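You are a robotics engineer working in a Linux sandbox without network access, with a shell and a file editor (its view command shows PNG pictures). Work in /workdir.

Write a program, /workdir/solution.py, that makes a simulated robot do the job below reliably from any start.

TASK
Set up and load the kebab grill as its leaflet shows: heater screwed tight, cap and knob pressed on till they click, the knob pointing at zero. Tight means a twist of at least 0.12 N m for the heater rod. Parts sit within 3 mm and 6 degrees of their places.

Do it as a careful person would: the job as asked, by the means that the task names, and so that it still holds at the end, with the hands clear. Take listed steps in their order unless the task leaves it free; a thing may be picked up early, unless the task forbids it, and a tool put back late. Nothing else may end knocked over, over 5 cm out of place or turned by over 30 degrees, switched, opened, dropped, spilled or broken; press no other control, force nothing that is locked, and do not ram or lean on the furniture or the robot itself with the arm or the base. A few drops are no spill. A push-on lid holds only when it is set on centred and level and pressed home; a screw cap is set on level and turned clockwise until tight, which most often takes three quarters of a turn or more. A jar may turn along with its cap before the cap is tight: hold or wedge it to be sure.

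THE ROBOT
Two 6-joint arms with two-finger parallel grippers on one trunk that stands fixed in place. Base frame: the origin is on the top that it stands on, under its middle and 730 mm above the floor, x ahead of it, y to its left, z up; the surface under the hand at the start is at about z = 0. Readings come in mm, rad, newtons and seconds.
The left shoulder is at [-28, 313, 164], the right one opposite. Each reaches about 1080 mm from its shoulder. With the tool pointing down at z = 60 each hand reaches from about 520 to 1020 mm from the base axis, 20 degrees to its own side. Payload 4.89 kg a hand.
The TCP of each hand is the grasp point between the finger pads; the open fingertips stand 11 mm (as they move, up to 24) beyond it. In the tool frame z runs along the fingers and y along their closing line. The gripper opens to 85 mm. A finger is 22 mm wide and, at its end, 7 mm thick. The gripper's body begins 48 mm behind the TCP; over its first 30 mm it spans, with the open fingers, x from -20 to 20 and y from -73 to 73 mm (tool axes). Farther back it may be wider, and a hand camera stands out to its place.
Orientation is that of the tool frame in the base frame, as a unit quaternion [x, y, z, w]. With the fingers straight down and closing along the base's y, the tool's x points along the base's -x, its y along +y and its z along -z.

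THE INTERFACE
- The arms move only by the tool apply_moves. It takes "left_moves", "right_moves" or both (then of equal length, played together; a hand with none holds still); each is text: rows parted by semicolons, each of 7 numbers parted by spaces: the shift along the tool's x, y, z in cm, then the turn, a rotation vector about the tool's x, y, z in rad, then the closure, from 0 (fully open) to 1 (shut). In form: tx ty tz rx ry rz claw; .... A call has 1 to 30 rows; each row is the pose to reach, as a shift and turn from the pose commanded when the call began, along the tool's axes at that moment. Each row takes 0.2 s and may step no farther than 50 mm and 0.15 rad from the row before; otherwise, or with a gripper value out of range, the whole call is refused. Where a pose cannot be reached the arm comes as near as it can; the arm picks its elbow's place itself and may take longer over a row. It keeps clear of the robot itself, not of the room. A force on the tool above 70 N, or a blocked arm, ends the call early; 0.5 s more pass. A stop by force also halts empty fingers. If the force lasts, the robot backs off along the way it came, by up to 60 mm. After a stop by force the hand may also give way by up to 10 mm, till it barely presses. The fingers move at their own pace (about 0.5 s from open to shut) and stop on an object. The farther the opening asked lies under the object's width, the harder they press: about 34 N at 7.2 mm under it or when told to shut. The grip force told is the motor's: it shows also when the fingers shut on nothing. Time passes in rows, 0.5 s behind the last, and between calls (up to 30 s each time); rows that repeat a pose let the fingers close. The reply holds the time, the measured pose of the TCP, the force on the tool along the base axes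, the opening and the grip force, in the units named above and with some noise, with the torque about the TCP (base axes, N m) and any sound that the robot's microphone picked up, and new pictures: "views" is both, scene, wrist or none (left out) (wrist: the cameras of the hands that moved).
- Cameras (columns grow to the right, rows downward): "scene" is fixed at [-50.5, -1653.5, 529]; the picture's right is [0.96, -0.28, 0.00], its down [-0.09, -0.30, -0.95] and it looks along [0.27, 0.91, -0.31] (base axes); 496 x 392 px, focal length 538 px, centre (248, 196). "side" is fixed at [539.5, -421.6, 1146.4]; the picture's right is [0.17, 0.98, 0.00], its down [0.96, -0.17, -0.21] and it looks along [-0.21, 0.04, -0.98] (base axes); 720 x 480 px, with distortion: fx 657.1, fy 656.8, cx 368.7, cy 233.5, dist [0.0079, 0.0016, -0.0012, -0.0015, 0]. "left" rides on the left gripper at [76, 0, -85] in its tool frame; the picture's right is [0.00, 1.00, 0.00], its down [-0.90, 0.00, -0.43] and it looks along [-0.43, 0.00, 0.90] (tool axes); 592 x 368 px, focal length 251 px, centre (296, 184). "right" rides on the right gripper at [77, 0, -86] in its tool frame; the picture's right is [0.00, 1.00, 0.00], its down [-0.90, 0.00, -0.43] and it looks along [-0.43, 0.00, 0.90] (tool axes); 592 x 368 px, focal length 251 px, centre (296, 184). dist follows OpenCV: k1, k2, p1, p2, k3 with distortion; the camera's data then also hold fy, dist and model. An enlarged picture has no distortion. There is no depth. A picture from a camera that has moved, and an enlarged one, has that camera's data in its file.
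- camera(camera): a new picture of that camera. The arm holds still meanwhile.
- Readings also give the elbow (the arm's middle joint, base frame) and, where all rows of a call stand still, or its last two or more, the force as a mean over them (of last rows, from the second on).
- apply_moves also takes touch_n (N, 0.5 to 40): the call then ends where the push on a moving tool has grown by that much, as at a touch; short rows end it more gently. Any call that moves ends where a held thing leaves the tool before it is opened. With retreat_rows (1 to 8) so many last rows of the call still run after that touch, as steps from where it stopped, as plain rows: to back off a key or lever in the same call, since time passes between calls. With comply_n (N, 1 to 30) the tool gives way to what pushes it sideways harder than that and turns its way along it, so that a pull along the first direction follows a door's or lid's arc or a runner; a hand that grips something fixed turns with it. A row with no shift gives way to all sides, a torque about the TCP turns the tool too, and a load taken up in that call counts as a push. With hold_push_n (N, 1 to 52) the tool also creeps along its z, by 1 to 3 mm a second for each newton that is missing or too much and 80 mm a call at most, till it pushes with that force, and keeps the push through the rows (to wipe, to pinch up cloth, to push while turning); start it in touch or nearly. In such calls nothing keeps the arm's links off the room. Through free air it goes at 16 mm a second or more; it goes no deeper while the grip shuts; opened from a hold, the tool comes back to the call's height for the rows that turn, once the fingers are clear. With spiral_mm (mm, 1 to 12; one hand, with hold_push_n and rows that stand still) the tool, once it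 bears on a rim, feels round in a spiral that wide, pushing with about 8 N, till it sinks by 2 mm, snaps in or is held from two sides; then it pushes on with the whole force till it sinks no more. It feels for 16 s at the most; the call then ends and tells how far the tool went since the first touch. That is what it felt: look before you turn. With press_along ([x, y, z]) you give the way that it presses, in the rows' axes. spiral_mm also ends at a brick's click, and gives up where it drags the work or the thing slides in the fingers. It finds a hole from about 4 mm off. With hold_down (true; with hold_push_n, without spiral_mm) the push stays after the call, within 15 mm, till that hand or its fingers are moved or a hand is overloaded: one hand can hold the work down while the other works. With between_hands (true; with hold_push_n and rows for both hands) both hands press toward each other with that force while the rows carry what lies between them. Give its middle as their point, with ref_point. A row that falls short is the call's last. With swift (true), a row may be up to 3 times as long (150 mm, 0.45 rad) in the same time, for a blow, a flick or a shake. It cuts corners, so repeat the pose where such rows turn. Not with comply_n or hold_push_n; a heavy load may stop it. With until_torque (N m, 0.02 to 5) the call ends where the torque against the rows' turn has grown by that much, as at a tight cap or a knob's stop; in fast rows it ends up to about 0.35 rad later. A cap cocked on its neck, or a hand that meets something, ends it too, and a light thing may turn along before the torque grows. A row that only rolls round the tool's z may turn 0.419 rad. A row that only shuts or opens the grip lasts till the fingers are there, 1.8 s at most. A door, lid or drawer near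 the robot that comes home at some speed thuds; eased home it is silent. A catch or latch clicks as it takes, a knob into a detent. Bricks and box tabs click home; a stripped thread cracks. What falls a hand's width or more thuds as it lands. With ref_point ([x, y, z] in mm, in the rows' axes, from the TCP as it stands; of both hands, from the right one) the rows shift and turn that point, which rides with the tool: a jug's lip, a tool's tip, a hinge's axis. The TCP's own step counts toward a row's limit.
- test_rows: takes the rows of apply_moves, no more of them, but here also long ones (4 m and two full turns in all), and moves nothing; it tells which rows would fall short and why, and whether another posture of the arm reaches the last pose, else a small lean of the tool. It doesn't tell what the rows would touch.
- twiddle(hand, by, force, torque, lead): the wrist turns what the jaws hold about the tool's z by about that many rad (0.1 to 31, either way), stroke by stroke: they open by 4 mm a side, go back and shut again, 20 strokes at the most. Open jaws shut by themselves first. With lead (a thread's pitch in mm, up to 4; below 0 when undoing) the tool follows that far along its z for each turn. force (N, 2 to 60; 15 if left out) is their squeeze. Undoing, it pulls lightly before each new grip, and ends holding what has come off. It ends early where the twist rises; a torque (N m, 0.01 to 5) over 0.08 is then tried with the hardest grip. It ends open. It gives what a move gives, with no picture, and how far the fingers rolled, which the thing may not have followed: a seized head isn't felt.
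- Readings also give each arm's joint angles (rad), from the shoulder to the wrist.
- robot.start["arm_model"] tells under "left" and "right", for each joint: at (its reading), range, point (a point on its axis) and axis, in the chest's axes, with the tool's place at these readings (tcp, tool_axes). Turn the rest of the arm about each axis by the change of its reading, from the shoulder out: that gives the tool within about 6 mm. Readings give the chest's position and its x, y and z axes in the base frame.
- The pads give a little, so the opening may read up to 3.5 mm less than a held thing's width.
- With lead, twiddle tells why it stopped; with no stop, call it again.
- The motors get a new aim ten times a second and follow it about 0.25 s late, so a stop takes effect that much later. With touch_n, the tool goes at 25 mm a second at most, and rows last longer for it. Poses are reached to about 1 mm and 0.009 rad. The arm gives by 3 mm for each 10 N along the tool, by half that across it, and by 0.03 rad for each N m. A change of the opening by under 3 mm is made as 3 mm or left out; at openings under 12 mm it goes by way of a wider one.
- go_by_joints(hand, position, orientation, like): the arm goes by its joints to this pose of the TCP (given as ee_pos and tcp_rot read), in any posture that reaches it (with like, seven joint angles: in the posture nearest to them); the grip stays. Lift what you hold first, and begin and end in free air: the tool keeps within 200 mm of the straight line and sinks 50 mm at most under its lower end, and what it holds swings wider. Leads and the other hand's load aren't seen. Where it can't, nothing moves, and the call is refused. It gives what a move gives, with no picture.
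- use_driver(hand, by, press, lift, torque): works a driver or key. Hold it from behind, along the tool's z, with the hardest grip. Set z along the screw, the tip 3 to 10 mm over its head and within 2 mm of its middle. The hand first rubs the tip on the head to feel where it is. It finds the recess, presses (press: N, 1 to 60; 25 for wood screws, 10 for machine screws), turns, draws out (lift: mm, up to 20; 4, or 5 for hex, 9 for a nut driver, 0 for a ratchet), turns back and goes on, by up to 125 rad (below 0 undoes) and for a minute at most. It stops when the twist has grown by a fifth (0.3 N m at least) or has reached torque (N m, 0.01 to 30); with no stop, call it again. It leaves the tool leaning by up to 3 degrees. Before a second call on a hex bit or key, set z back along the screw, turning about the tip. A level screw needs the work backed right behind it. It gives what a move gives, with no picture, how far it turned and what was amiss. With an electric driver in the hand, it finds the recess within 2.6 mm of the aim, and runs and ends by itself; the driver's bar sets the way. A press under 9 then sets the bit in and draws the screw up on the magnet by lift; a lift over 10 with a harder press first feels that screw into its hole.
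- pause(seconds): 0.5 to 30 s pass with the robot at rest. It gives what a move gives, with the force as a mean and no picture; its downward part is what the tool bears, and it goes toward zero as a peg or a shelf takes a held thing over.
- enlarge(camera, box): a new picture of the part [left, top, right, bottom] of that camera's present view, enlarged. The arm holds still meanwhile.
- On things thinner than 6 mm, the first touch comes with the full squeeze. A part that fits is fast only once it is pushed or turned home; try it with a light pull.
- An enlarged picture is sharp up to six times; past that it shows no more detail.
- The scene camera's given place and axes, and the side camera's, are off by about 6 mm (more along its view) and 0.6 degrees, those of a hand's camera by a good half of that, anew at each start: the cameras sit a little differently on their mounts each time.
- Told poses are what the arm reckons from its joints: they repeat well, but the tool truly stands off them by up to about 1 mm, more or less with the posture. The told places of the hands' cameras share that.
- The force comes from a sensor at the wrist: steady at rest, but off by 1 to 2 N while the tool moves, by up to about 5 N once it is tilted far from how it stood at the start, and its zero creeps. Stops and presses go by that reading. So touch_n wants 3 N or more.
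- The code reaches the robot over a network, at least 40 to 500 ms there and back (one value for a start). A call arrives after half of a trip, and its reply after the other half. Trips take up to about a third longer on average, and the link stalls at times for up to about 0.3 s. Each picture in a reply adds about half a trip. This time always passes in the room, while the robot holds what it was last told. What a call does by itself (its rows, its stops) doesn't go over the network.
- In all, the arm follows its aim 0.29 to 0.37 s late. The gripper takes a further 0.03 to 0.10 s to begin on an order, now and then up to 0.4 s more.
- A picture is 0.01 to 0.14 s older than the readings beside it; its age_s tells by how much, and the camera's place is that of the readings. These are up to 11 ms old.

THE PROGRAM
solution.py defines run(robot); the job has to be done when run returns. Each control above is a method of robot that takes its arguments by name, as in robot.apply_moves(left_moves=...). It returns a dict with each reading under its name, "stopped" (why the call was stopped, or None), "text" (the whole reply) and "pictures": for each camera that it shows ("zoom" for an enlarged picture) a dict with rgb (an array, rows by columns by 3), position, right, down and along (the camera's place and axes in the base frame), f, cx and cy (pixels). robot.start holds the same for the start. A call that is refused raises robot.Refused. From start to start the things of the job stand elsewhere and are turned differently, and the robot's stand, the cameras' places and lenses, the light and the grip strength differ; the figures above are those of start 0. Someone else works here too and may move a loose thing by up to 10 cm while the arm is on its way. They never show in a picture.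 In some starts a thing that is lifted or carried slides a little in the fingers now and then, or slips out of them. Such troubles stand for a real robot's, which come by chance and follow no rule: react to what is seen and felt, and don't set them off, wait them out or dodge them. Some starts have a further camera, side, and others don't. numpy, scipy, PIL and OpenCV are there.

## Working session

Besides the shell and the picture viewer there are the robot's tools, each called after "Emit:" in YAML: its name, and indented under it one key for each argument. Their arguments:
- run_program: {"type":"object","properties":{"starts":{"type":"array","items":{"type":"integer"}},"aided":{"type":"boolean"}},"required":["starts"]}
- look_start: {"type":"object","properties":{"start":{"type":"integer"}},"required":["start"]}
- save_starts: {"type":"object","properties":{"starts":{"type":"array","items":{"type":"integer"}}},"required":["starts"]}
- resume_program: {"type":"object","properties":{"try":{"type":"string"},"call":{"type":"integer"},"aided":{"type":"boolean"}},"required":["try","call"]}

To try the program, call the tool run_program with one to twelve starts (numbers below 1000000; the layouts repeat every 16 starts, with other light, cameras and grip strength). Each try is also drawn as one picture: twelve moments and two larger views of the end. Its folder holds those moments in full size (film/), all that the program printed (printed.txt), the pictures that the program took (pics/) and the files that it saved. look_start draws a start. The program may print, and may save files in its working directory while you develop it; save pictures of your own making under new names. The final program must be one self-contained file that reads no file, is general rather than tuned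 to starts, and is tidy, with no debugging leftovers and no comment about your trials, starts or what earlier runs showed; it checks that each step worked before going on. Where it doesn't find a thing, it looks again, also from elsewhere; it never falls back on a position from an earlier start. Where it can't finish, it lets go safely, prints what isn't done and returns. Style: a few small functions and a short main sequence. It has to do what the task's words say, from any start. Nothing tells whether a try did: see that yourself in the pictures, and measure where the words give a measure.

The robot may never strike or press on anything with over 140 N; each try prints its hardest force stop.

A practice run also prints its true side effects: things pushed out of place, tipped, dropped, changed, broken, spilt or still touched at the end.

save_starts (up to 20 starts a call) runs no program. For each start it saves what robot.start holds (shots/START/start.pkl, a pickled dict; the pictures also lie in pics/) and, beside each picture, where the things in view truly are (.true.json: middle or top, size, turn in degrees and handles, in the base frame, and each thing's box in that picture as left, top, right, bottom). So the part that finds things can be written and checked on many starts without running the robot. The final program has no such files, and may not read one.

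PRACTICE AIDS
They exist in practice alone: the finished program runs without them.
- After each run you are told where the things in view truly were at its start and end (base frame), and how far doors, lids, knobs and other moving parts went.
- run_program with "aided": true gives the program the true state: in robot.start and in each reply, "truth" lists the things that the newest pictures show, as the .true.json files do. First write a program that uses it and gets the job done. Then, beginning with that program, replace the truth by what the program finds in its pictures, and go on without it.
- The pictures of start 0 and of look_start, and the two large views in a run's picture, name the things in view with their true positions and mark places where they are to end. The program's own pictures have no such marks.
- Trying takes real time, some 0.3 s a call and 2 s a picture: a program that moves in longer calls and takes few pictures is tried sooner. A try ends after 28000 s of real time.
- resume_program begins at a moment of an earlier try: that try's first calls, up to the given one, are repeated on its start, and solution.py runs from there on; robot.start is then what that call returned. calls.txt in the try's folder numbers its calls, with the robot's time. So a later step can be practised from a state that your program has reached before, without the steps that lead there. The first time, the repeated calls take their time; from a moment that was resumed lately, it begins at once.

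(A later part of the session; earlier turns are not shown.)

```bash
cd /workdir && ls && ls src dev && wc -l src/*.py dev/*.py && cat src/10_base.py src/20_view.py
```

```text
dev
pics
runs
shots
solution.py
src
start0
tmp
dev:
__pycache__
body.py
build.sh
data.py
ex.py
fits.py
kin.py
lib.py
log.py
m_collect.py
m_survey.py
mont.py
st.py

src:
10_base.py
20_view.py
30_see.py
40_arm.py
50_world.py
  179 src/10_base.py
  102 src/20_view.py
  236 src/30_see.py
  177 src/40_arm.py
  114 src/50_world.py
   11 dev/body.py
   34 dev/data.py
   37 dev/ex.py
   45 dev/fits.py
   29 dev/kin.py
  808 dev/lib.py
   24 dev/log.py
   42 dev/m_collect.py
   27 dev/m_survey.py
   21 dev/mont.py
   16 dev/st.py
 1902 total
"""Sets up and loads the kebab grill: heater, glass tube, cap, drip cups, skewers, knob.

Lengths are in mm, angles in rad, and a pose is a 4 x 4 matrix (or a stack of them) in the base frame.
"""
from dataclasses import dataclass
from itertools import product

import cv2
import numpy as np
from scipy import ndimage
from scipy.optimize import least_squares
from scipy.spatial.transform import Rotation

cv2.setNumThreads(1)
X, Y, Z = np.eye(3)
rad, norm, inv = np.radians, np.linalg.norm, np.linalg.inv
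rng = np.random.default_rng(0)


class Trouble(Exception):
    """A step did not work, but may be tried again."""


# ---------------------------------------------------------------- geometry

def pose(axes=np.eye(3), place=(0, 0, 0)):
    axes, place = np.asarray(axes, float), np.asarray(place, float)
    T = np.zeros(np.broadcast_shapes(axes.shape[:-2], place.shape[:-1]) + (4, 4))
    T[..., :3, :3], T[..., :3, 3], T[..., 3, 3] = axes, place, 1
    return T


def shift(offset):
    return pose(place=offset)


def turn(axis, angle=1.0):
    vector = np.asarray(angle, float)[..., None] * axis
    return pose(Rotation.from_rotvec(vector.reshape(-1, 3)).as_matrix().reshape(vector.shape + (3,)))


def at(T):
    return T[..., :3, 3]


def axis_of(T):
    return T[..., :3, 2]


def apply(T, points):
    return points @ np.swapaxes(T[..., :3, :3], -1, -2) + T[..., None, :3, 3]


def dot(a, b):
    return (a * b).sum(-1)


def unit(v):
    return v / (norm(v, axis=-1, keepdims=True) + 1e-9)


def pointing(axis, place=(0, 0, 0), towards=(0.0007, 0.0011, 1)):
    """The pose whose z is the given axis and whose x is nearest to `towards`."""
    z = unit(np.asarray(axis, float))
    y = unit(np.cross(z, towards))
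    return pose(np.stack([np.cross(y, z), y, z], -1), place)


def rotvec(T):
    return Rotation.from_matrix(T[..., :3, :3]).as_rotvec()


def grid(*ranges):
    return np.stack(np.meshgrid(*ranges, indexing='ij'), -1).reshape(-1, len(ranges))


def circle(n):
    return np.arange(n) * 2 * np.pi / n


def cylinder(start, end, radius):
    return np.r_[start, end, radius]


def cylinder_distance(points, cylinders):
    """Distance from each point to the nearest of the solid cylinders."""
    start, end, radius = cylinders[:, :3], cylinders[:, 3:6], cylinders[:, 6]
    middle, axis, half = (start + end) / 2, unit(end - start), norm(end - start, axis=1) / 2
    along = points @ axis.T - dot(middle, axis)
    squared = dot(points, points)[..., None] - 2 * points @ middle.T + dot(middle, middle) - along ** 2
    a, r = np.abs(along) - half, np.sqrt(np.maximum(squared, 0)) - radius
    return np.where((a > 0) & (r > 0), np.sqrt(a * a + r * r), np.maximum(a, r)).min(-1)


# ---------------------------------------------------------------- the robot's body

MIRROR = {'right': np.array([1, 1, 1]), 'left': np.array([1, -1, 1])}
SHOULDER = np.array([60, -420, 164.0])
UPPER, FORE, SIDEWAYS, WRIST, TOOL = 425, 392, 134, 100, 242
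LIMITS = np.array([[-2.9, 2.9], [-1.6, 1.9], [0.25, 2.8], [-1.1, 4.7], [0.2, 2.9], [-2.9, 2.9]])
MAST = np.array([cylinder((12, 0, 0), (12, 0, 100), 48), cylinder((75, 0, 105), (-85, 0, 105), 32),
                 cylinder((14, 0, 110), (-180, 0, 860), 22), cylinder((-170, -130, 860), (-170, 130, 860), 90)])
CAMERA = pose([[0, -0.903, -0.43], [1, 0, 0], [0, -0.43, 0.903]], (77, 0, -86))
DOWN = turn(Y, np.pi)


def skeleton(side, q):
    """The arm's links as (start, end, radius), from the foot to the flange, and the tool's pose."""
    yaw, lean, bend, pitch, tilt, roll = np.moveaxis(np.asarray(q, float)[..., None], -2, 0)
    ahead = np.cos(yaw) * X + np.sin(yaw) * Y
    side_way = np.cross(Z, ahead)

    def leaning(angle):
        return np.sin(angle) * ahead + np.cos(angle) * Z

    base = SHOULDER + 0 * ahead
    elbow = base + UPPER * leaning(lean)
    wrist = elbow + FORE * leaning(lean + bend)
    link = leaning(lean + bend - pitch + np.pi / 2)
    z = side_way * np.cos(tilt) - leaning(lean + bend - pitch) * np.sin(tilt)
    x = -link * np.cos(roll) - np.cross(z, link) * np.sin(roll)
    knee = wrist + SIDEWAYS * side_way
    head = knee + WRIST * link
    links = [(base - 164 * Z, base + 10 * Z, 70), (base + 50 * side_way, base + 150 * side_way, 66),
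             (base + 138 * side_way, elbow + 138 * side_way, 54), (elbow + 150 * side_way, elbow + 10 * side_way, 68),
             (elbow + 7 * side_way, wrist + 7 * side_way, 48), (wrist - 20 * side_way, knee, 48),
             (knee - 22 * link, head, 48), (head - 22 * z, head + 85 * z, 46)]
    m = MIRROR[side]
    tool = pose(np.stack([x * m, np.cross(z * m, x * m), z * m], -1), (head + TOOL * z) * m)
    return [(a * m, b * m, r) for a, b, r in links], tool


def joints_for(side, T):
    """Joint angles that put the tool at these poses, in the arm's usual posture; NaN where there are none."""
    m = MIRROR[side]
    x, z = T[..., :3, 0] * m, axis_of(T) * m
    head = at(T) * m - TOOL * z - SHOULDER
    with np.errstate(invalid='ignore', divide='ignore'):
        yaw = np.arctan2(head[..., 1], head[..., 0]) - np.arcsin(SIDEWAYS / np.hypot(head[..., 0], head[..., 1]))
        ahead = np.cos(yaw)[..., None] * X + np.sin(yaw)[..., None] * Y
        link = unit(np.cross(z, np.cross(Z, ahead)))
        out, up = dot(head - WRIST * link, ahead), dot(head - WRIST * link, Z)
        bend = np.arccos((out ** 2 + up ** 2 - UPPER ** 2 - FORE ** 2) / (2 * UPPER * FORE))
        lean = np.arctan2(out, up) - np.arctan2(FORE * np.sin(bend), UPPER + FORE * np.cos(bend))
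        q = np.stack([yaw, lean, bend, lean + bend - np.arctan2(-link[..., 2], dot(link, ahead)),
                      np.arccos(dot(z, np.cross(Z, ahead))), np.arctan2(-dot(x, np.cross(z, link)), -dot(x, link))], -1)
    q = (q - LIMITS.mean(1) + np.pi) % (2 * np.pi) - np.pi + LIMITS.mean(1)
    return np.where(((q >= LIMITS[:, 0]) & (q <= LIMITS[:, 1])).all(-1, keepdims=True), q, np.nan)


def fingertip(opening):
    """How far the fingertips stand beyond the TCP."""
    return 24 - 13 * (min(opening, 85) / 85) ** 2.5


def hand_spheres(opening):
    """Spheres (x, y, z, radius) that cover the gripper and its camera, in the tool's frame."""
    y, tip = opening / 2, fingertip(opening)
    outer = np.array([0, 53 + 11 * opening / 85, -62 - 24 * opening / 85, 16])
    finger = [(x, y + 3.3, tip - z, 3.5) for x in (-7.5, 0, 7.5) for z in (3.5, 11, 19, 28)]
    finger += [(x, y + 8, tip - z, 5.5) for x in (-3, 3) for z in (11, 20, 29)]
    finger += [(x, y + out, tip - z, 12) for x in (-6, 6) for out, z in ((10, 43), (22, 50))]
    finger += [outer, (outer + (0, y + 22, tip - 50, 20)) / 2, (0, 15 + y / 3, -62, 21), (0, 27, -85, 21)]
    body = [(0, 0, -122, 44), (-44, 0, -94, 22), (-44, 0, -110, 22), (81, 0, -100, 24), (55, 0, -118, 12)]
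    return np.vstack([finger, np.multiply(finger, (1, -1, 1, 1)), body])


def link_spheres(links):
    """Spheres along the moving links: their centres, radii and link numbers."""
    spheres = [(a + (b - a) * t, r, k) for k, ((a, b, r), n) in enumerate(zip(links, (0, 3, 8, 3, 9, 4, 3, 4)))
               for t in np.linspace(0, 1, n)]
    centres, radii, numbers = zip(*spheres)
    return np.stack(centres, -2), np.array(radii, float), np.array(numbers)


def segment_distance(points, start, end):
    span = (end - start)[..., None, :]
    offset = points - start[..., None, :]
    return norm(offset - np.clip(dot(offset, span) / dot(span, span), 0, 1)[..., None] * span, axis=-1)


# ---------------------------------------------------------------- pictures

class View:
    """A picture with its camera's pose; `hidden` marks the pixels that show the robot itself."""

    def __init__(self, picture, arm, robot_spheres):
        axes = Rotation.from_matrix(np.stack([picture[k] for k in ('right', 'down', 'along')], -1)).as_matrix()
        self.told = pose(axes, picture['position'])
        self.side, self.T = arm.side, self.told @ arm.mount
        self.f, self.centre = picture['f'], np.array([picture['cx'], picture['cy']]) - 0.5
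        self.rgb = picture['rgb']
        self.hidden = np.zeros(self.rgb.shape[:2], np.uint8)
        self.cache = {}
        for sphere in robot_spheres:
            self.hide(sphere[:3], sphere[3])

    def hide(self, centre, radius):
        outline = apply(pointing(centre - at(self.T), centre) @ turn(Z, circle(12)), radius * X[None])[:, 0]
        if self.depth(outline).min() > 5:
            cv2.fillConvexPoly(self.hidden, self.project(outline).round().astype(np.int32), 1)

    def depth(self, points):
        return (points - at(self.T)) @ axis_of(self.T)

    def project(self, points):
        local = (points - at(self.T)) @ self.T[:3, :3]
        return self.centre + self.f * local[..., :2] / np.maximum(local[..., 2:], 1)

    def ray(self, pixels):
        """The lines of sight through these pixels, one unit deep."""
        return (pixels - self.centre) / self.f @ self.T[:3, :2].T + axis_of(self.T)


def sample(image, pixels, outside=0):
    """The image's values at these pixels, of any shape."""
    flat = np.asarray(pixels, np.float32).reshape(-1, 2)
    rows = np.resize(flat, (-(-len(flat) // 1024), 1024, 2))
    values = cv2.remap(image, rows, None, cv2.INTER_LINEAR, borderValue=(outside,) * 4)
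    return values.reshape(rows.shape[0] * 1024, -1)[:len(flat)].reshape(pixels.shape[:-1] + image.shape[2:])


def stereo(a, b, middle, near, far):
    """Surface points around `middle`, between two depths, from two views that were taken side by side."""
    if (at(b.T) - at(a.T)) @ a.T[:3, 0] < 0:
        a, b = b, a
    base = at(b.T) - at(a.T)
    axes = pointing(base, towards=axis_of(a.T))[:3, :3] @ [[0, 0, 1], [0, -1, 0], [1, 0, 0]]
    least = int(a.f * norm(base) / far)
    count = (int(a.f * norm(base) / near) - least) // 16 * 16 + 16
    local = (middle - at(a.T)) @ axes
    height, width = a.hidden.shape
    pixels = grid(np.arange(height) - height / 2, np.arange(-count, width) - width / 2)[:, ::-1].reshape(height, -1, 2)
    rays = (pixels / a.f + local[:2] / local[2]) @ axes[:, :2].T + axes[:, 2]
    seen = [view.project(at(view.T) + 1000 * (rays - offset / a.f * axes[:, 0])) for view, offset in ((a, 0), (b, least))]
    images = [cv2.GaussianBlur(sample(view.rgb, p), (0, 0), 0.8) for view, p in zip((a, b), seen)]
    matcher = cv2.StereoSGBM_create(0, count, 5, P1=600, P2=4000, disp12MaxDiff=1, preFilterCap=31, uniquenessRatio=10,
                                    speckleWindowSize=200, speckleRange=1, mode=cv2.STEREO_SGBM_MODE_SGBM_3WAY)
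    disparity = matcher.compute(*images) / 16
    points = at(a.T) + rays * (a.f * norm(base) / (np.maximum(disparity, 1) + least))[..., None]
    good = (disparity > 1) & (disparity < count - 2)
    for view in (a, b):
        good &= sample(view.hidden, view.project(points), 1) == 0
    return points[good]


def levelled(points):
    """Surface points, raised or lowered so that the table's top among them lies at zero."""
    plan = np.c_[points[:, :2] - points[:, :2].mean(0), np.ones(len(points))]
    low = np.abs(points[:, 2]) < 25
    plane = np.r_[0, 0, np.percentile(points[low, 2], 35)]
    for tolerance in (8, 5, 3, 2, 2):
        near = np.abs(points[:, 2] - plan @ plane) < tolerance
        plane = np.linalg.lstsq(plan[near], points[near, 2], rcond=None)[0]
    return points - np.outer(plan @ plane, Z)


def agreement(points, view, surface):
    """For each point: 1 if the surface seen from a view passes through it, -1 if it lies beyond it, else 0."""
    depths = np.full(np.add(view.hidden.shape, 4) // 2, np.nan)
    rows, columns = depths.shape

    def cells(p):
        return tuple(np.clip(view.project(p) / 2 + 1, 0, (columns - 1, rows - 1)).astype(int).T[::-1])

    np.fmin.at(depths, cells(surface), view.depth(surface))
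    depths[[0, -1]] = depths[:, [0, -1]] = np.nan
    gap = depths[cells(points)] - view.depth(points)
    return (np.abs(gap) < 14).astype(int) - (gap > 22)


def height_map(points, corner, shape, cell, share, least):
    """The height under which a share of each cell's points lie; NaN for cells with too few."""
    cells = np.round((points[:, :2] - corner) / cell).astype(int)
    inside = ((cells >= 0) & (cells < shape)).all(1)
    numbers, z = np.ravel_multi_index(cells[inside].T, shape), points[inside, 2]
    order = np.lexsort((z, numbers))
    numbers, first, count = np.unique(numbers[order], return_index=True, return_counts=True)
    heights = np.full(shape, np.nan)
    heights.flat[numbers[count >= least]] = z[order][first + (share * (count - 1)).astype(int)][count >= least]
    return heights
```

```bash
cd /workdir && cat src/30_see.py
```

```text
# ---------------------------------------------------------------- the parts, and how they look

# Middle and spread of log(red / green), log(blue / green) and log(brightest channel).
COLOURS = {'green': ((-0.55, -0.65, 4.8), (0.3, 0.4, 1.0)), 'purple': ((0.45, 0.33, 5.0), (0.3, 0.2, 1.0)),
           'red': ((0.72, -0.08, 4.8), (0.33, 0.25, 1.0)), 'tan': ((0.16, -0.2, 5.2), (0.15, 0.17, 0.6)),
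           'brown': ((0.32, -0.2, 4.7), (0.15, 0.18, 0.6)), 'dark': ((0.0, 0.05, 3.9), (0.17, 0.2, 0.75)),
           'white': ((0.02, -0.03, 5.45), (0.12, 0.16, 0.5)), 'grey': ((-0.02, 0.05, 5.3), (0.12, 0.15, 0.9)),
           'glass': ((-0.06, 0.0, 5.1), (0.18, 0.2, 0.8))}


@dataclass
class Piece:
    """A hollow cylinder along a part's z; `edges` weighs its outline."""
    low: float
    high: float
    outer: float
    inner: float = 0
    colour: str = None
    edges: float = 1
    x: float = 0
    y: float = 0


class Kind:
    """A sort of part."""

    def __init__(self, name, pieces, clear=False):
        self.name, self.pieces, self.clear = name, pieces, clear
        self.table = np.array([(p.x, p.y, p.low, p.high, p.outer, p.inner) for p in pieces])
        self.length, self.radius = self.table[:, 3].max(), self.table[:, 4].max()
        self.middle = shift(self.length / 2 * Z)

    def hides(self, points, eye):
        """Which points lie behind this part as seen from the eye, all in the part's frame."""
        low, high, outer, inner = self.table[:, 2:].T + np.array([[0.3], [-0.3], [-0.3], [0.3]])
        way = (eye - points)[:, None] + 1e-6
        start = points[:, None, :2] - self.table[:, :2]
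        ends = np.clip(np.sort([(z - points[:, 2:]) / way[..., 2] for z in (low, high)], 0), 0, 1)
        nearest = np.clip(-dot(start, way[..., :2]) / dot(way[..., :2], way[..., :2]), *ends)
        radii = [norm(start + t[..., None] * way[..., :2], axis=-1) for t in (nearest, *ends)]
        return ((ends[1] > ends[0]) & (radii[0] < outer) & (np.maximum(*radii[1:]) > inner)).any(1) & (not self.clear)

    def marks(self, eye, density):
        """What the eye should see, as rows of a point, an edge's direction there, a weight and a colour's number."""
        rows = []

        def add(piece, radius, angle, z, along, weight, colour=-1):
            radius, angle, z = (a.ravel() for a in np.broadcast_arrays(radius, angle, z))
            c, s, one = np.cos(angle), np.sin(angle), np.ones(len(z))
            way = (0 * one, 0 * one, one) if along else (-s, c, 0 * one)
            rows.append(np.stack([piece.x + radius * c, piece.y + radius * s, z, *way, weight * one, colour * one], 1))

        for p in self.pieces:
            facing = np.arctan2(eye[1] - p.y, eye[0] - p.x)
            grazing = np.arccos(min(1, p.outer / (np.hypot(eye[0] - p.x, eye[1] - p.y) + 1e-6)))
            count = int((p.high - p.low) * density / 3) + 1
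            heights = (p.low + (p.high - p.low) * (np.arange(count) + 0.5) / count)[:, None]
            for radius in (p.outer, p.inner) if p.edges else ():
                if radius:
                    n = int(7 * density * np.sqrt(radius))
                    add(p, radius, circle(n) + facing, np.array([[p.low], [p.high]]), False, p.edges)
            if p.edges and grazing > 0.5:
                add(p, p.outer, facing + np.array([-grazing, grazing]), heights, True, p.edges * min(1, grazing))
            if p.colour:
                number = list(COLOURS).index(p.colour)
                add(p, p.inner + (p.outer - p.inner) * 0.6, circle(8), np.array([[p.low], [p.high]]), False, 1, number)
                if grazing > 0.7 and abs(unit(eye - p.high * Z)[2]) < 0.85:
                    add(p, p.outer, facing + np.array([-0.5, 0, 0.5]), heights, False, 1, number)
        rows = np.vstack(rows)
        return rows[~self.hides(rows[:, :3], eye)]


PLATE, PEG_TOP, SHAFT_OUT = 50, 76, 141.5
PEGS = 74 * apply(turn(Z, circle(8) + np.pi / 8), X[None])[:, 0]
GRILL = Kind('grill', [Piece(0, 48, 108, colour='red'), Piece(48, PLATE, 105.5, colour='grey'),
                       Piece(PLATE, 61.5, 19.5, 9.6), Piece(0, 32, 37, colour='dark', edges=0, x=-SHAFT_OUT),
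                       Piece(32, 42.5, 3, x=-SHAFT_OUT)]
             + [Piece(PLATE, PEG_TOP, 7.5, 5, x=x, y=y) for x, y, _ in PEGS])
RACK = Kind('rack', [Piece(10, 30, 9, 3, 'tan', x=x, y=y) for x in (-33, 33) for y in (-90, -30, 30, 90)])
HEATER = Kind('heater', [Piece(0, 14, 9, edges=0), Piece(14, 25.3, 13.6, colour='white'), Piece(25.3, 110, 10.2),
                         Piece(110, 133.2, 12.8, colour='white'), Piece(133.2, 144, 3.9)])
TUBE = Kind('tube', [Piece(0, 136, 23.2, 20.8, 'glass')], clear=True)
CAP = Kind('cap', [Piece(0, 4.5, 20, edges=0), Piece(4.5, 6, 25.7, 11.1, 'grey'), Piece(6, 23, 11.1, colour='dark')])
CUP = Kind('cup', [Piece(0, 1, 26, 9.3, 'grey', edges=0), Piece(1, 17.5, 26, 24.7), Piece(1, 12, 9.3, 8.2)])
KNOB = Kind('knob', [Piece(0, 18.2, 13, colour='white')])
SKEWER = Kind('skewer', [Piece(0, 3, 1, edges=0), Piece(3, 35, 1.9), Piece(35, 60.5, 13.5, colour='red', edges=0),
                         Piece(60.5, 66.3, 14.6, colour='purple', edges=0.6), Piece(66.3, 84, 12, colour='tan', edges=0),
                         Piece(84, 109, 13.5, colour='red', edges=0), Piece(109, 115, 14.2, colour='green', edges=0.6),
                         Piece(115, 133, 11, colour='tan', edges=0), Piece(133, 143, 1.9),
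                         Piece(143, 178.5, 7.8, colour='brown')])


@dataclass(eq=False)
class Part:
    """A thing on the table or in a hand; `score` tells how well the pictures bore its pose out."""
    kind: Kind
    T: np.ndarray
    score: float = 0
    placed: bool = False

    @property
    def middle(self):
        return at(self.T @ self.kind.middle)

    def solids(self):
        t = self.kind.table
        return np.c_[apply(self.T, t[:, :3]), apply(self.T, t[:, [0, 1, 3]]), t[:, 4]]


def layer(view, number, blur):
    """A view's likeness to a colour, or for number -1 its edges as vectors of twice their angle; last, where it is valid."""
    if (number, blur) not in view.cache:
        if blur:
            image = cv2.GaussianBlur(layer(view, number, 0), (0, 0), blur)
        else:
            logs = np.log(cv2.GaussianBlur(view.rgb.astype(np.float32), (0, 0), 0.8) + 8)
            if number < 0:
                gx, gy = (cv2.Scharr(logs, -1, *order) / 32 for order in ((1, 0), (0, 1)))
                doubled = np.stack([dot(gx, gx) - dot(gy, gy), 2 * dot(gx, gy)], -1) / 3
                size = norm(doubled, axis=-1, keepdims=True) ** 0.5 + 1e-6
                image = doubled / (size * (size + 0.04))
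            else:
                middle, spread = list(COLOURS.values())[number]
                shade = np.dstack([logs[..., ::2] - logs[..., 1:2], logs.max(-1)])
                image = np.exp(-(((shade - middle) / spread) ** 2).sum(-1, keepdims=True) / 2)
            image = (np.dstack([image, np.ones_like(view.hidden)]) * (1 - view.hidden[..., None])).astype(np.float32)
        view.cache[number, blur] = image
    return view.cache[number, blur]


class Match:
    """Tells how well the views bear out poses near a part's own; `blur` is the tolerance in mm."""

    def __init__(self, part, views, blur, others=(), density=1.0):
        self.terms, self.density, self.lines = [], density, [np.zeros((1, 6))]
        for view in (v for v in views if v.depth(part.middle) > 20):
            marks = part.kind.marks(apply(inv(part.T), at(view.T)[None])[0], density)
            for other in others:
                if segment_distance(other.middle[None], part.middle, at(view.T))[0] < 150:
                    local = apply(inv(other.T), np.vstack([apply(part.T, marks[:, :3]), at(view.T)]))
                    marks = marks[~other.kind.hides(local[:-1], local[-1])]
            points, ways = apply(part.T, marks[:, :3]), marks[:, 3:6] @ part.T[:3, :3].T
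            self.lines.append(np.c_[points, unit(np.cross(ways, points - at(view.T)))][marks[:, 7] < 0])
            sigma = 1.5 ** round(np.log(max(blur * view.f / view.depth(part.middle), 0.6)) / np.log(1.5))
            u, v = unit(view.project(points + ways) - view.project(points)).T
            doubled = np.c_[v * v - u * u, -2 * u * v] * np.sqrt(1 + sigma ** 2 / 4)
            for number in np.unique(marks[:, 7]).astype(int):
                k = marks[:, 7] == number
                self.terms.append((view, layer(view, number, sigma), number, marks[k], doubled[k] if number < 0 else 1))

    def __call__(self, poses):
        sums = {}
        for view, image, number, marks, gains in self.terms:
            values = sample(image, view.project(apply(poses, marks[:, :3])))
            sums[number] = sums.get(number, 0) + np.stack([dot(values[..., :-1], gains), values[..., -1]]) @ marks[:, 6]
        means = {number: s[0] / (s[1] + (20 if number < 0 else 2) * self.density) for number, s in sums.items()}
        edges = means.pop(-1, np.zeros(len(poses)))
        return edges * (0.3 + np.mean(list(means.values()) or [0.5], 0))

    def stiffness(self, frame):
        """How far the edges move in the views, squared, for small shifts and turns along a frame's axes."""
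        lines = np.vstack(self.lines)
        across = lines[:, 3:] @ frame[:3, :3]
        moves = np.c_[across, np.cross(apply(inv(frame), lines[:, :3]), across)]
        return moves.T @ moves / len(moves)


def refine(part, views, reach, swing, others=(), free=(1, 1, 1, 1, 1, 0), frame=None, rounds=4):
    """Fits a part to the views, from up to `reach` mm and `swing` rad off, along the free axes of a frame."""
    frame = part.T @ part.kind.middle if frame is None else frame
    scale, mean = np.multiply(free, [reach] * 3 + [swing] * 3), np.zeros(6)

    def poses(steps):
        return frame @ shift(steps[..., :3] * scale[:3]) @ turn(steps[..., 3:] * scale[3:]) @ inv(frame) @ part.T

    for k, blur in enumerate(np.geomspace(max(reach / 3, 0.6), 0.35, rounds)):
        match = Match(Part(part.kind, poses(mean)), views, blur, others)
        stiffness = match.stiffness(frame) * np.outer(scale, scale) / (blur * (1 if k else 2)) ** 2
        spread = np.linalg.cholesky(inv(stiffness + 2 * np.eye(6)))
        for _ in range(4):
            steps = np.vstack([mean, mean + rng.normal(size=(80 if k else 160, 6)) @ spread.T])
            best = steps[np.argsort(0.003 * dot(steps, steps) - match(poses(steps)))[:10]]
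            spread = np.linalg.cholesky(0.5 * (best - mean).T @ (best - mean) / len(best) + 0.3 * spread @ spread.T)
            mean = best.mean(0)
    fitted = Part(part.kind, poses(mean))
    fitted.score = Match(fitted, views, 0.35, others)(fitted.T[None])[0]
    return fitted


def views_of(point, views, most=4):
    """The views that show a point most nearly head on."""
    shown = [v for v in views if v.depth(point) > 0 and sample(v.hidden, v.project(point[None]), 1)[0] == 0]
    return sorted(shown, key=lambda v: norm(point - at(v.T)) / np.sqrt(v.f))[:most]


def search(kind, attitudes, spots, views, count, step=3.0):
    """The most likely poses of a kind, among these attitudes at the table's spots."""
    found = []
    tiles = np.floor(spots[:, :2] / 90)
    for tile in np.unique(tiles, axis=0):
        places = spots[(tiles == tile).all(1)]
        near = views_of(places.mean(0), views, 3)
        for attitude in attitudes if near else ():
            poses = shift(places) @ attitude
            scores = Match(Part(kind, shift(places.mean(0)) @ attitude), near, step * 0.55, density=0.5)(poses)
            found += [Part(kind, poses[k], scores[k]) for k in np.argsort(-scores)[:12]]
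    return distinct(found, max(kind.radius, 15))[:count]


def distinct(parts, gap):
    """The best of each group of parts that lie within a gap of each other."""
    kept, middles = [], np.zeros((0, 3))
    for part in sorted(parts, key=lambda p: -p.score):
        if (norm(middles - part.middle, axis=1) > gap).all():
            kept, middles = kept + [part], np.vstack([middles, part.middle])
    return kept


def mount_error(views, grill):
    """How a hand's camera sits on its mount, from where its views show the grill's pegs."""
    marks = PEGS + PEG_TOP * Z
    fits = [refine(grill, [view], 12, 0.04, free=np.ones(6), rounds=7) for view in views]
    seen = [(view, apply(inv(view.T) @ fit.T, marks)) for view, fit in zip(views, fits) if fit.score > 0.25]
    if len(seen) < 4:
        raise Trouble('the grill did not show well enough to calibrate on')

    def misses(p):
        pegs = apply(grill.T @ shift(p[6:8] @ [X, Y]) @ turn(Z, p[8] / 100), marks)
        cameras = [view.told @ shift(p[:3]) @ turn(p[3:6] / 600) for view, _ in seen]
        sights = [unit(apply(inv(camera), pegs)) - unit(local) for camera, (_, local) in zip(cameras, seen)]
        return np.r_[300 * np.ravel(sights), p[:6] / 8]

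    p = least_squares(misses, np.zeros(9), loss='soft_l1', f_scale=0.5).x
    return shift(p[:3]) @ turn(p[3:6] / 600)
```

```bash
cd /workdir && cat src/40_arm.py src/50_world.py
```

```text
# ---------------------------------------------------------------- the room and the arms

class Relief:
    """Heights over a grid of cells, and the distance from them."""

    def __init__(self, heights, corner, cell, reach):
        self.heights, self.corner, self.cell = heights, np.r_[corner, 0], cell
        levels = np.arange(0, heights.max() + reach + cell, cell)
        flat = np.stack([cv2.distanceTransform(np.uint8(heights < z), cv2.DIST_L2, 5) for z in levels])
        flat = np.minimum(flat, reach / cell + 1) ** 2
        squared = flat.copy()
        for k in range(1, int(reach / cell) + 1):
            np.minimum(squared[k:], flat[:-k] + k * k, out=squared[k:])
        self.field = np.moveaxis((np.sqrt(squared) - 0.5) * cell, 0, -1)
        self.reach = reach

    def distance(self, points):
        cells = np.moveaxis((points - self.corner) / self.cell, -1, 0)
        distance = ndimage.map_coordinates(self.field, cells, order=1, cval=self.reach)
        return np.where(distance < self.reach - self.cell, distance, 1e3)

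    def height(self, points):
        cells = np.moveaxis((points - self.corner)[..., :2] / self.cell, -1, 0)
        return ndimage.map_coordinates(self.heights, cells, order=0, cval=1e3)


class Arm:
    """One arm: its state, its camera, and its moves."""

    def __init__(self, world, side):
        self.world, self.side = world, side
        self.mount, self.calibrated = np.eye(4), False
        self.load = np.zeros((0, 4))
        self.closure = 0.0
        self.base = SHOULDER * MIRROR[side]

    def read(self, name):
        return np.array(self.world.readings[f'{self.side}_{name}'])

    @property
    def T(self):
        return pose(Rotation.from_quat(self.read('tcp_rot')).as_matrix(), self.read('ee_pos'))

    @property
    def q(self):
        return np.delete(self.read('joint angles'), 2)

    @property
    def other(self):
        return next(arm for arm in self.world.arms if arm is not self)

    def spheres(self):
        centres, radii, _ = link_spheres(skeleton(self.side, self.q)[0])
        hand = hand_spheres(self.read('opening'))
        foot = [(*self.base[:2], z, 74) for z in (0, 50, 100, 164)]
        return np.vstack([foot, np.c_[centres, radii + 4], np.c_[apply(self.T, hand[:, :3]), hand[:, 3]]])

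    def cylinders(self, q):
        links, tool = skeleton(self.side, q)
        links.append((at(tool) - 110 * axis_of(tool), at(tool) - 10 * axis_of(tool), 100))
        links[2:] = [(a, b, r + 35) for a, b, r in links[2:]]
        return np.array([cylinder(a - 0.6 * r * unit(b - a), b + 0.6 * r * unit(b - a), r) for a, b, r in links])

    def resting(self):
        """Joint angles that keep the arm up, with its shoulder turned off the table as far as there is room."""
        options = [np.array([yaw, -0.4, 0.9, 0.5, np.pi / 2, yaw]) for yaw in (1.5, 1.1, 0.7, 0.3, -0.1, -0.9, -1.3)]
        room = self.clearance(options, self.world.obstacles(self, np.zeros((0, 7))), 85, ())
        return options[np.argmax(np.minimum(room, 15))]

    def rest(self):
        if np.abs(self.q - self.resting()).max() > 0.1:
            self.travel(self.resting())

    def clearance(self, q, distance, opening=None, load=None):
        """How far the arm, its hand and its load keep from the robot and from all that `distance` knows."""
        q = np.asarray(q).reshape(-1, 6)
        result, valid = np.full(len(q), -1e3), np.isfinite(q).all(1)
        hand = hand_spheres(self.read('opening') if opening is None else opening)
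        hand = np.vstack([hand, np.reshape(self.load if load is None else load, (-1, 4))])
        for chunk in np.array_split(np.flatnonzero(valid), valid.sum() // 200 + 1) if valid.any() else ():
            links, tool = skeleton(self.side, q[chunk])
            centres, radii, numbers = link_spheres(links)
            centres = np.concatenate([centres, apply(tool, hand[:, :3])], 1)
            radii, numbers = np.r_[radii, hand[:, 3]], np.r_[numbers, np.full(len(hand), 8)]
            gaps = [(distance(centres) - radii).min(1)]
            for k, first in ((0, 4), (1, 5), (2, 5), (4, 7)):
                a, b, r = links[k]
                gaps.append((segment_distance(centres[:, numbers >= first], a, b) - radii[numbers >= first]).min(1) - r)
            head = (at(tool) - TOOL * axis_of(tool) - self.base) * MIRROR[self.side]
            gaps.append(head[:, 0] * np.cos(q[chunk, 0]) + head[:, 1] * np.sin(q[chunk, 0]) - 40)
            result[chunk] = np.min(gaps, 0)
        return result

    def move(self, targets, **options):
        """Plays tool poses as rows; the grip stays as self.closure says."""
        steps = inv(self.T) @ np.asarray(targets)
        return self.play(np.c_[at(steps) / 10, rotvec(steps)], **options)

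    def play(self, rows, **options):
        text = ';'.join(' '.join(f'{v:.4f}' for v in (*row, self.closure)) for row in rows)
        return self.world.call('apply_moves', **{f'{self.side}_moves': text}, **options)

    def follow(self, path, speed=32):
        """Goes along a path of joint angles, easing in and out."""
        for start, end in zip(path, path[1:]):
            tools = skeleton(self.side, np.linspace(start, end, 40))[1]
            steps = inv(tools[:-1]) @ tools[1:]
            pace = max(norm(at(steps), axis=1).max() / speed, norm(rotvec(steps), axis=1).max() / 0.12)
            count = int(39 * max(pace, np.abs(end - start).max() / 39 / 0.14)) + 3
            weights = np.minimum(np.minimum(np.arange(count) + 1, np.arange(count, 0, -1)) / 2.5, 1)
            tools = skeleton(self.side, start + (end - start) * (np.cumsum(weights) / weights.sum())[:, None])[1]
            for rows in np.array_split(tools, (count + 29) // 30):
                reply = self.move(rows)
                if reply['stopped'] or norm(at(self.T) - at(rows[-1])) > 12:
                    raise Trouble(f"the {self.side} arm was held up: {reply['stopped']}")

    def route(self, goal, distance, margin=14):
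        """A path of joint angles to the goal that keeps clear: straight if possible, else by two random trees."""
        start = self.q
        ends = self.clearance([start, goal], distance)

        def free(a, b):
            q = np.linspace(a, b, int(np.abs(b - a) @ (700, 700, 600, 400, 400, 200) / 18) + 2)
            near = [ends[k] - 1 + 50 * np.abs(q - end).max(1) for k, end in enumerate((start, goal))]
            return (self.clearance(q, distance) >= np.minimum(margin, np.minimum(*near))).all()

        trees = [[(start,)], [(goal,)]]
        path = [start, goal] if free(start, goal) else None
        for k in range(1500):
            if path:
                break
            grown, other = trees[k % 2], trees[1 - k % 2]
            aim = np.clip(start + (goal - start) * rng.random() + rng.normal(size=6) * (0.5 + k / 600), *LIMITS.T)
            branch = min(grown, key=lambda b: norm(b[-1] - aim))
            q = branch[-1] + (aim - branch[-1]) * min(1, rng.uniform(0.15, 0.8) / norm(aim - branch[-1]))
            if free(branch[-1], q):
                grown.append(branch + (q,))
                meeting = min(other, key=lambda b: norm(b[-1] - q))
                if free(q, meeting[-1]):
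                    path = list(grown[-1] + meeting[::-1])[::-1 if k % 2 else 1]
        if not path:
            raise Trouble(f'no free way for the {self.side} arm')
        short = [0]
        while short[-1] < len(path) - 1:
            i = short[-1]
            short.append(next(j for j in range(len(path) - 1, i, -1) if j == i + 1 or free(path[i], path[j])))
        return [path[i] for i in short]

    def travel(self, goal):
        self.follow(self.route(goal, self.world.obstacles(self, self.other.cylinders(self.other.q))))

    def glide(self, target, step=20, **options):
        """Moves the tool in a straight line."""
        whole = inv(self.T) @ target
        count = int(max(norm(at(whole)) / step, norm(rotvec(whole)) / 0.08)) + 1
        share = np.linspace(0, 1, min(count, 30) + 1)[1:, None]
        return self.play(share * np.r_[at(whole) / 10, rotvec(whole)], **options)

    def grip(self, opening):
        self.closure = float(np.clip(1 - opening / 85, 0, 1))
        return self.play(np.zeros((1, 6)))

    def photo(self, middle=None, width=None):
        """A view from the hand's camera: all of it, or enlarged to a field of this width around a point."""
        if width is None:
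            picture = self.world.call('camera', camera=self.side)['pictures'][self.side]
        else:
            wide = self.world.wide[self.side]
            local = apply(inv(self.T @ CAMERA @ self.mount), middle[None])[0]
            size = np.array(wide['rgb'].shape[1::-1])
            half = size / size[0] * np.clip(width * wide['f'] / local[2], size[0] / 6, size[0]) / 2
            centre = np.clip((wide['cx'], wide['cy']) + wide['f'] * local[:2] / local[2], half, size - half)
            box = np.r_[centre - half, centre + half].round().astype(int).tolist()
            picture = self.world.call('enlarge', camera=self.side, box=box)['pictures']['zoom']
        return View(picture, self, self.world.robot_spheres())


class World:
    """The robot, and all that it knows of the table."""
    CORNER, CELLS, CELL, UNSEEN = np.array([-300, -1500]), (110, 260), 10, 300

    def __init__(self, robot):
        self.robot, self.readings = robot, dict(robot.start)
        self.wide = dict(robot.start['pictures'])
        self.left, self.right = self.arms = [Arm(self, 'left'), Arm(self, 'right')]
        self.parts, self.views, self.scans = [], [], []
        self.points, self.votes = np.zeros((0, 3)), np.zeros(0)
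        self.bounds = np.array([[-420, -1300], [720, 560]], float)
        self.map_room()

    def call(self, name, **arguments):
        try:
            reply = getattr(self.robot, name)(**arguments)
        except self.robot.Refused as refusal:
            raise Trouble(f'{name} was refused: {refusal}')
        self.readings.update(reply)
        return reply

    def all(self, kind):
        return [part for part in self.parts if part.kind is kind]

    def robot_spheres(self):
        mast = [(*(c[:3] + (c[3:6] - c[:3]) * t), c[6] + 3) for c in MAST[:3]
                for t in np.linspace(0, 1, int(norm(c[3:6] - c[:3]) / 25))]
        return np.vstack([mast] + [arm.spheres() for arm in self.arms])

    def scan(self, a, b, middle):
        """Adds what two views show of the table's things to the map; what a view sees through is taken back."""
        surface = stereo(a, b, middle, 0.4 * a.depth(middle), a.depth(middle) + middle[2] + 80)
        surface = levelled(surface) if a.depth(middle) > 500 else surface
        self.scans.append((a, surface))
        fresh = surface[::3][surface[::3, 2] > -15]
        for sphere in self.robot_spheres():
            if sphere[2] - sphere[3] < self.UNSEEN:
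                fresh = fresh[norm(fresh - sphere[:3], axis=1) > sphere[3] + 22]
        self.votes = np.r_[self.votes + agreement(self.points, a, surface), sum(agreement(fresh, *s) for s in self.scans)]
        self.points = np.vstack([self.points, fresh])

    def map_room(self):
        """Builds the relief of all that is not a known part; what no view has reached counts as high."""
        for part in self.parts:
            near = np.flatnonzero(norm(self.points - part.middle, axis=1) < part.kind.length + 2 * part.kind.radius)
            self.points[near[cylinder_distance(self.points[near], part.solids()) < 14], 2] = 0
        heights = height_map(self.points[self.votes >= 2], self.CORNER, self.CELLS, self.CELL, 0.75, 3)
        places = self.CORNER + self.CELL * grid(*map(np.arange, self.CELLS)).reshape(*self.CELLS, 2)
        seen = ndimage.binary_fill_holes(ndimage.binary_closing(np.isfinite(heights), iterations=2))
        far = np.min([norm(places - arm.base[:2], axis=-1) for arm in self.arms], 0) > 300
        heights = ndimage.grey_opening(np.nan_to_num(heights), 2)
        heights[~seen & far & (places[..., 0] > 250)] = self.UNSEEN
        self.room = Relief(np.where(heights > 20, heights, -1), self.CORNER, self.CELL, 100)

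    def obstacles(self, arm, other=None, without=(), floor=None):
        """The distance function of all that an arm has to keep clear of; the other arm rests unless it is given."""
        other = arm.other.cylinders(arm.other.resting()) if other is None else other
        solids = np.vstack([MAST, other] + [p.solids() for p in self.parts if p not in without])

        def distance(points):
            inside = np.minimum(points[..., :2] - self.bounds[0], self.bounds[1] - points[..., :2]).min(-1)
            gaps = [inside, cylinder_distance(points, solids), points[..., 2]]
            return np.min(gaps + [relief.distance(points) for relief in (self.room, floor) if relief], 0)
        return distance

    def stations(self, arm, middle, distance, base, wish):
        """Pairs of joint angles from which an arm's camera sees a point, with their costs."""
        angles = grid(rad([0, 18, 36]), circle(8), circle(12))
        angles = angles[(angles[:, 0] > 0) | (angles[:, 1] == 0)]
        sights = turn(Z, angles[:, 1]) @ turn(Y, angles[:, 0]) @ turn(Z, angles[:, 2] - angles[:, 1]) @ DOWN
        tools = [shift(middle) @ sights @ shift([s * base / 2, 0, -distance]) @ turn(X, -rad(11)) @ inv(CAMERA)
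                 for s in (-1, 1)]
        q = joints_for(arm.side, np.stack(tools, 1))
        cost = wish(sights) + 0.5 * np.abs(q[:, 0] - arm.q) @ (1, 1, 1, 0.5, 0.5, 0.3)
        return [(cost[k], arm, q[k]) for k in np.flatnonzero(np.abs(q[:, 0] - q[:, 1]).max(1) < 0.7)]

    def look(self, middle, distance, widths, arms=None, base=60, wish=lambda sights: 12 * (1 + sights[:, 2, 2])):
        """Takes a hand's camera to where it sees a point well; gives that arm and its views, from one place or two."""
        arms = arms or self.arms
        clear = {arm: self.obstacles(arm) for arm in arms}
        options = [(cost + more / 30, arm, q) for arm in arms for more in (0, 70, 160)
                   for cost, arm, q in self.stations(arm, middle, distance + more, base, wish)]
        for _, arm, q in sorted(options, key=lambda option: option[0]):
            if arm.clearance(q, clear[arm], 85).min() > 15 and self.in_sight(arm, q, middle):
                break
        else:
            raise Trouble('no place to look from')
        arm.grip(85) if arm.closure else None
        views = []
        for k in range(2 if base else 1):
            arm.follow([arm.q, q[1]]) if k else arm.travel(q[0])
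            self.call('pause', seconds=0.5)
            views += [arm.photo(middle, width) for width in widths]
        return arm, views

    def in_sight(self, arm, q, middle):
        links, tools = skeleton(arm.side, q)
        line = middle + (at(tools @ CAMERA)[:, None] - middle) * np.linspace(0.2, 0.9, 12)[:, None]
        own = min((segment_distance(line, a, b) - r).min() for a, b, r in links[:6])
        return min(own, cylinder_distance(line, np.vstack([MAST, arm.other.cylinders(arm.other.q)])).min()) > 15

    def calibrate(self, arm):
        """Finds how the arm's camera sits, from views of the grill from all round."""
        views, middle = [], at(self.grill.T) + PLATE * Z
        for k in range(5):
            wanted = turn(Z, 2.5 * k) @ turn(Y, rad(20)) @ turn(Z, -1.25 * k) @ DOWN
            views += self.look(middle, 230 + 110 * (k % 2), [390], [arm], 0,
                               lambda sights: 12 * norm(rotvec(inv(wanted) @ sights), axis=1))[1]
        arm.mount, arm.calibrated = mount_error(views, self.grill), True
        for view in self.views + views:
            view.T = view.told @ arm.mount if view.side == arm.side else view.T
        return views
```

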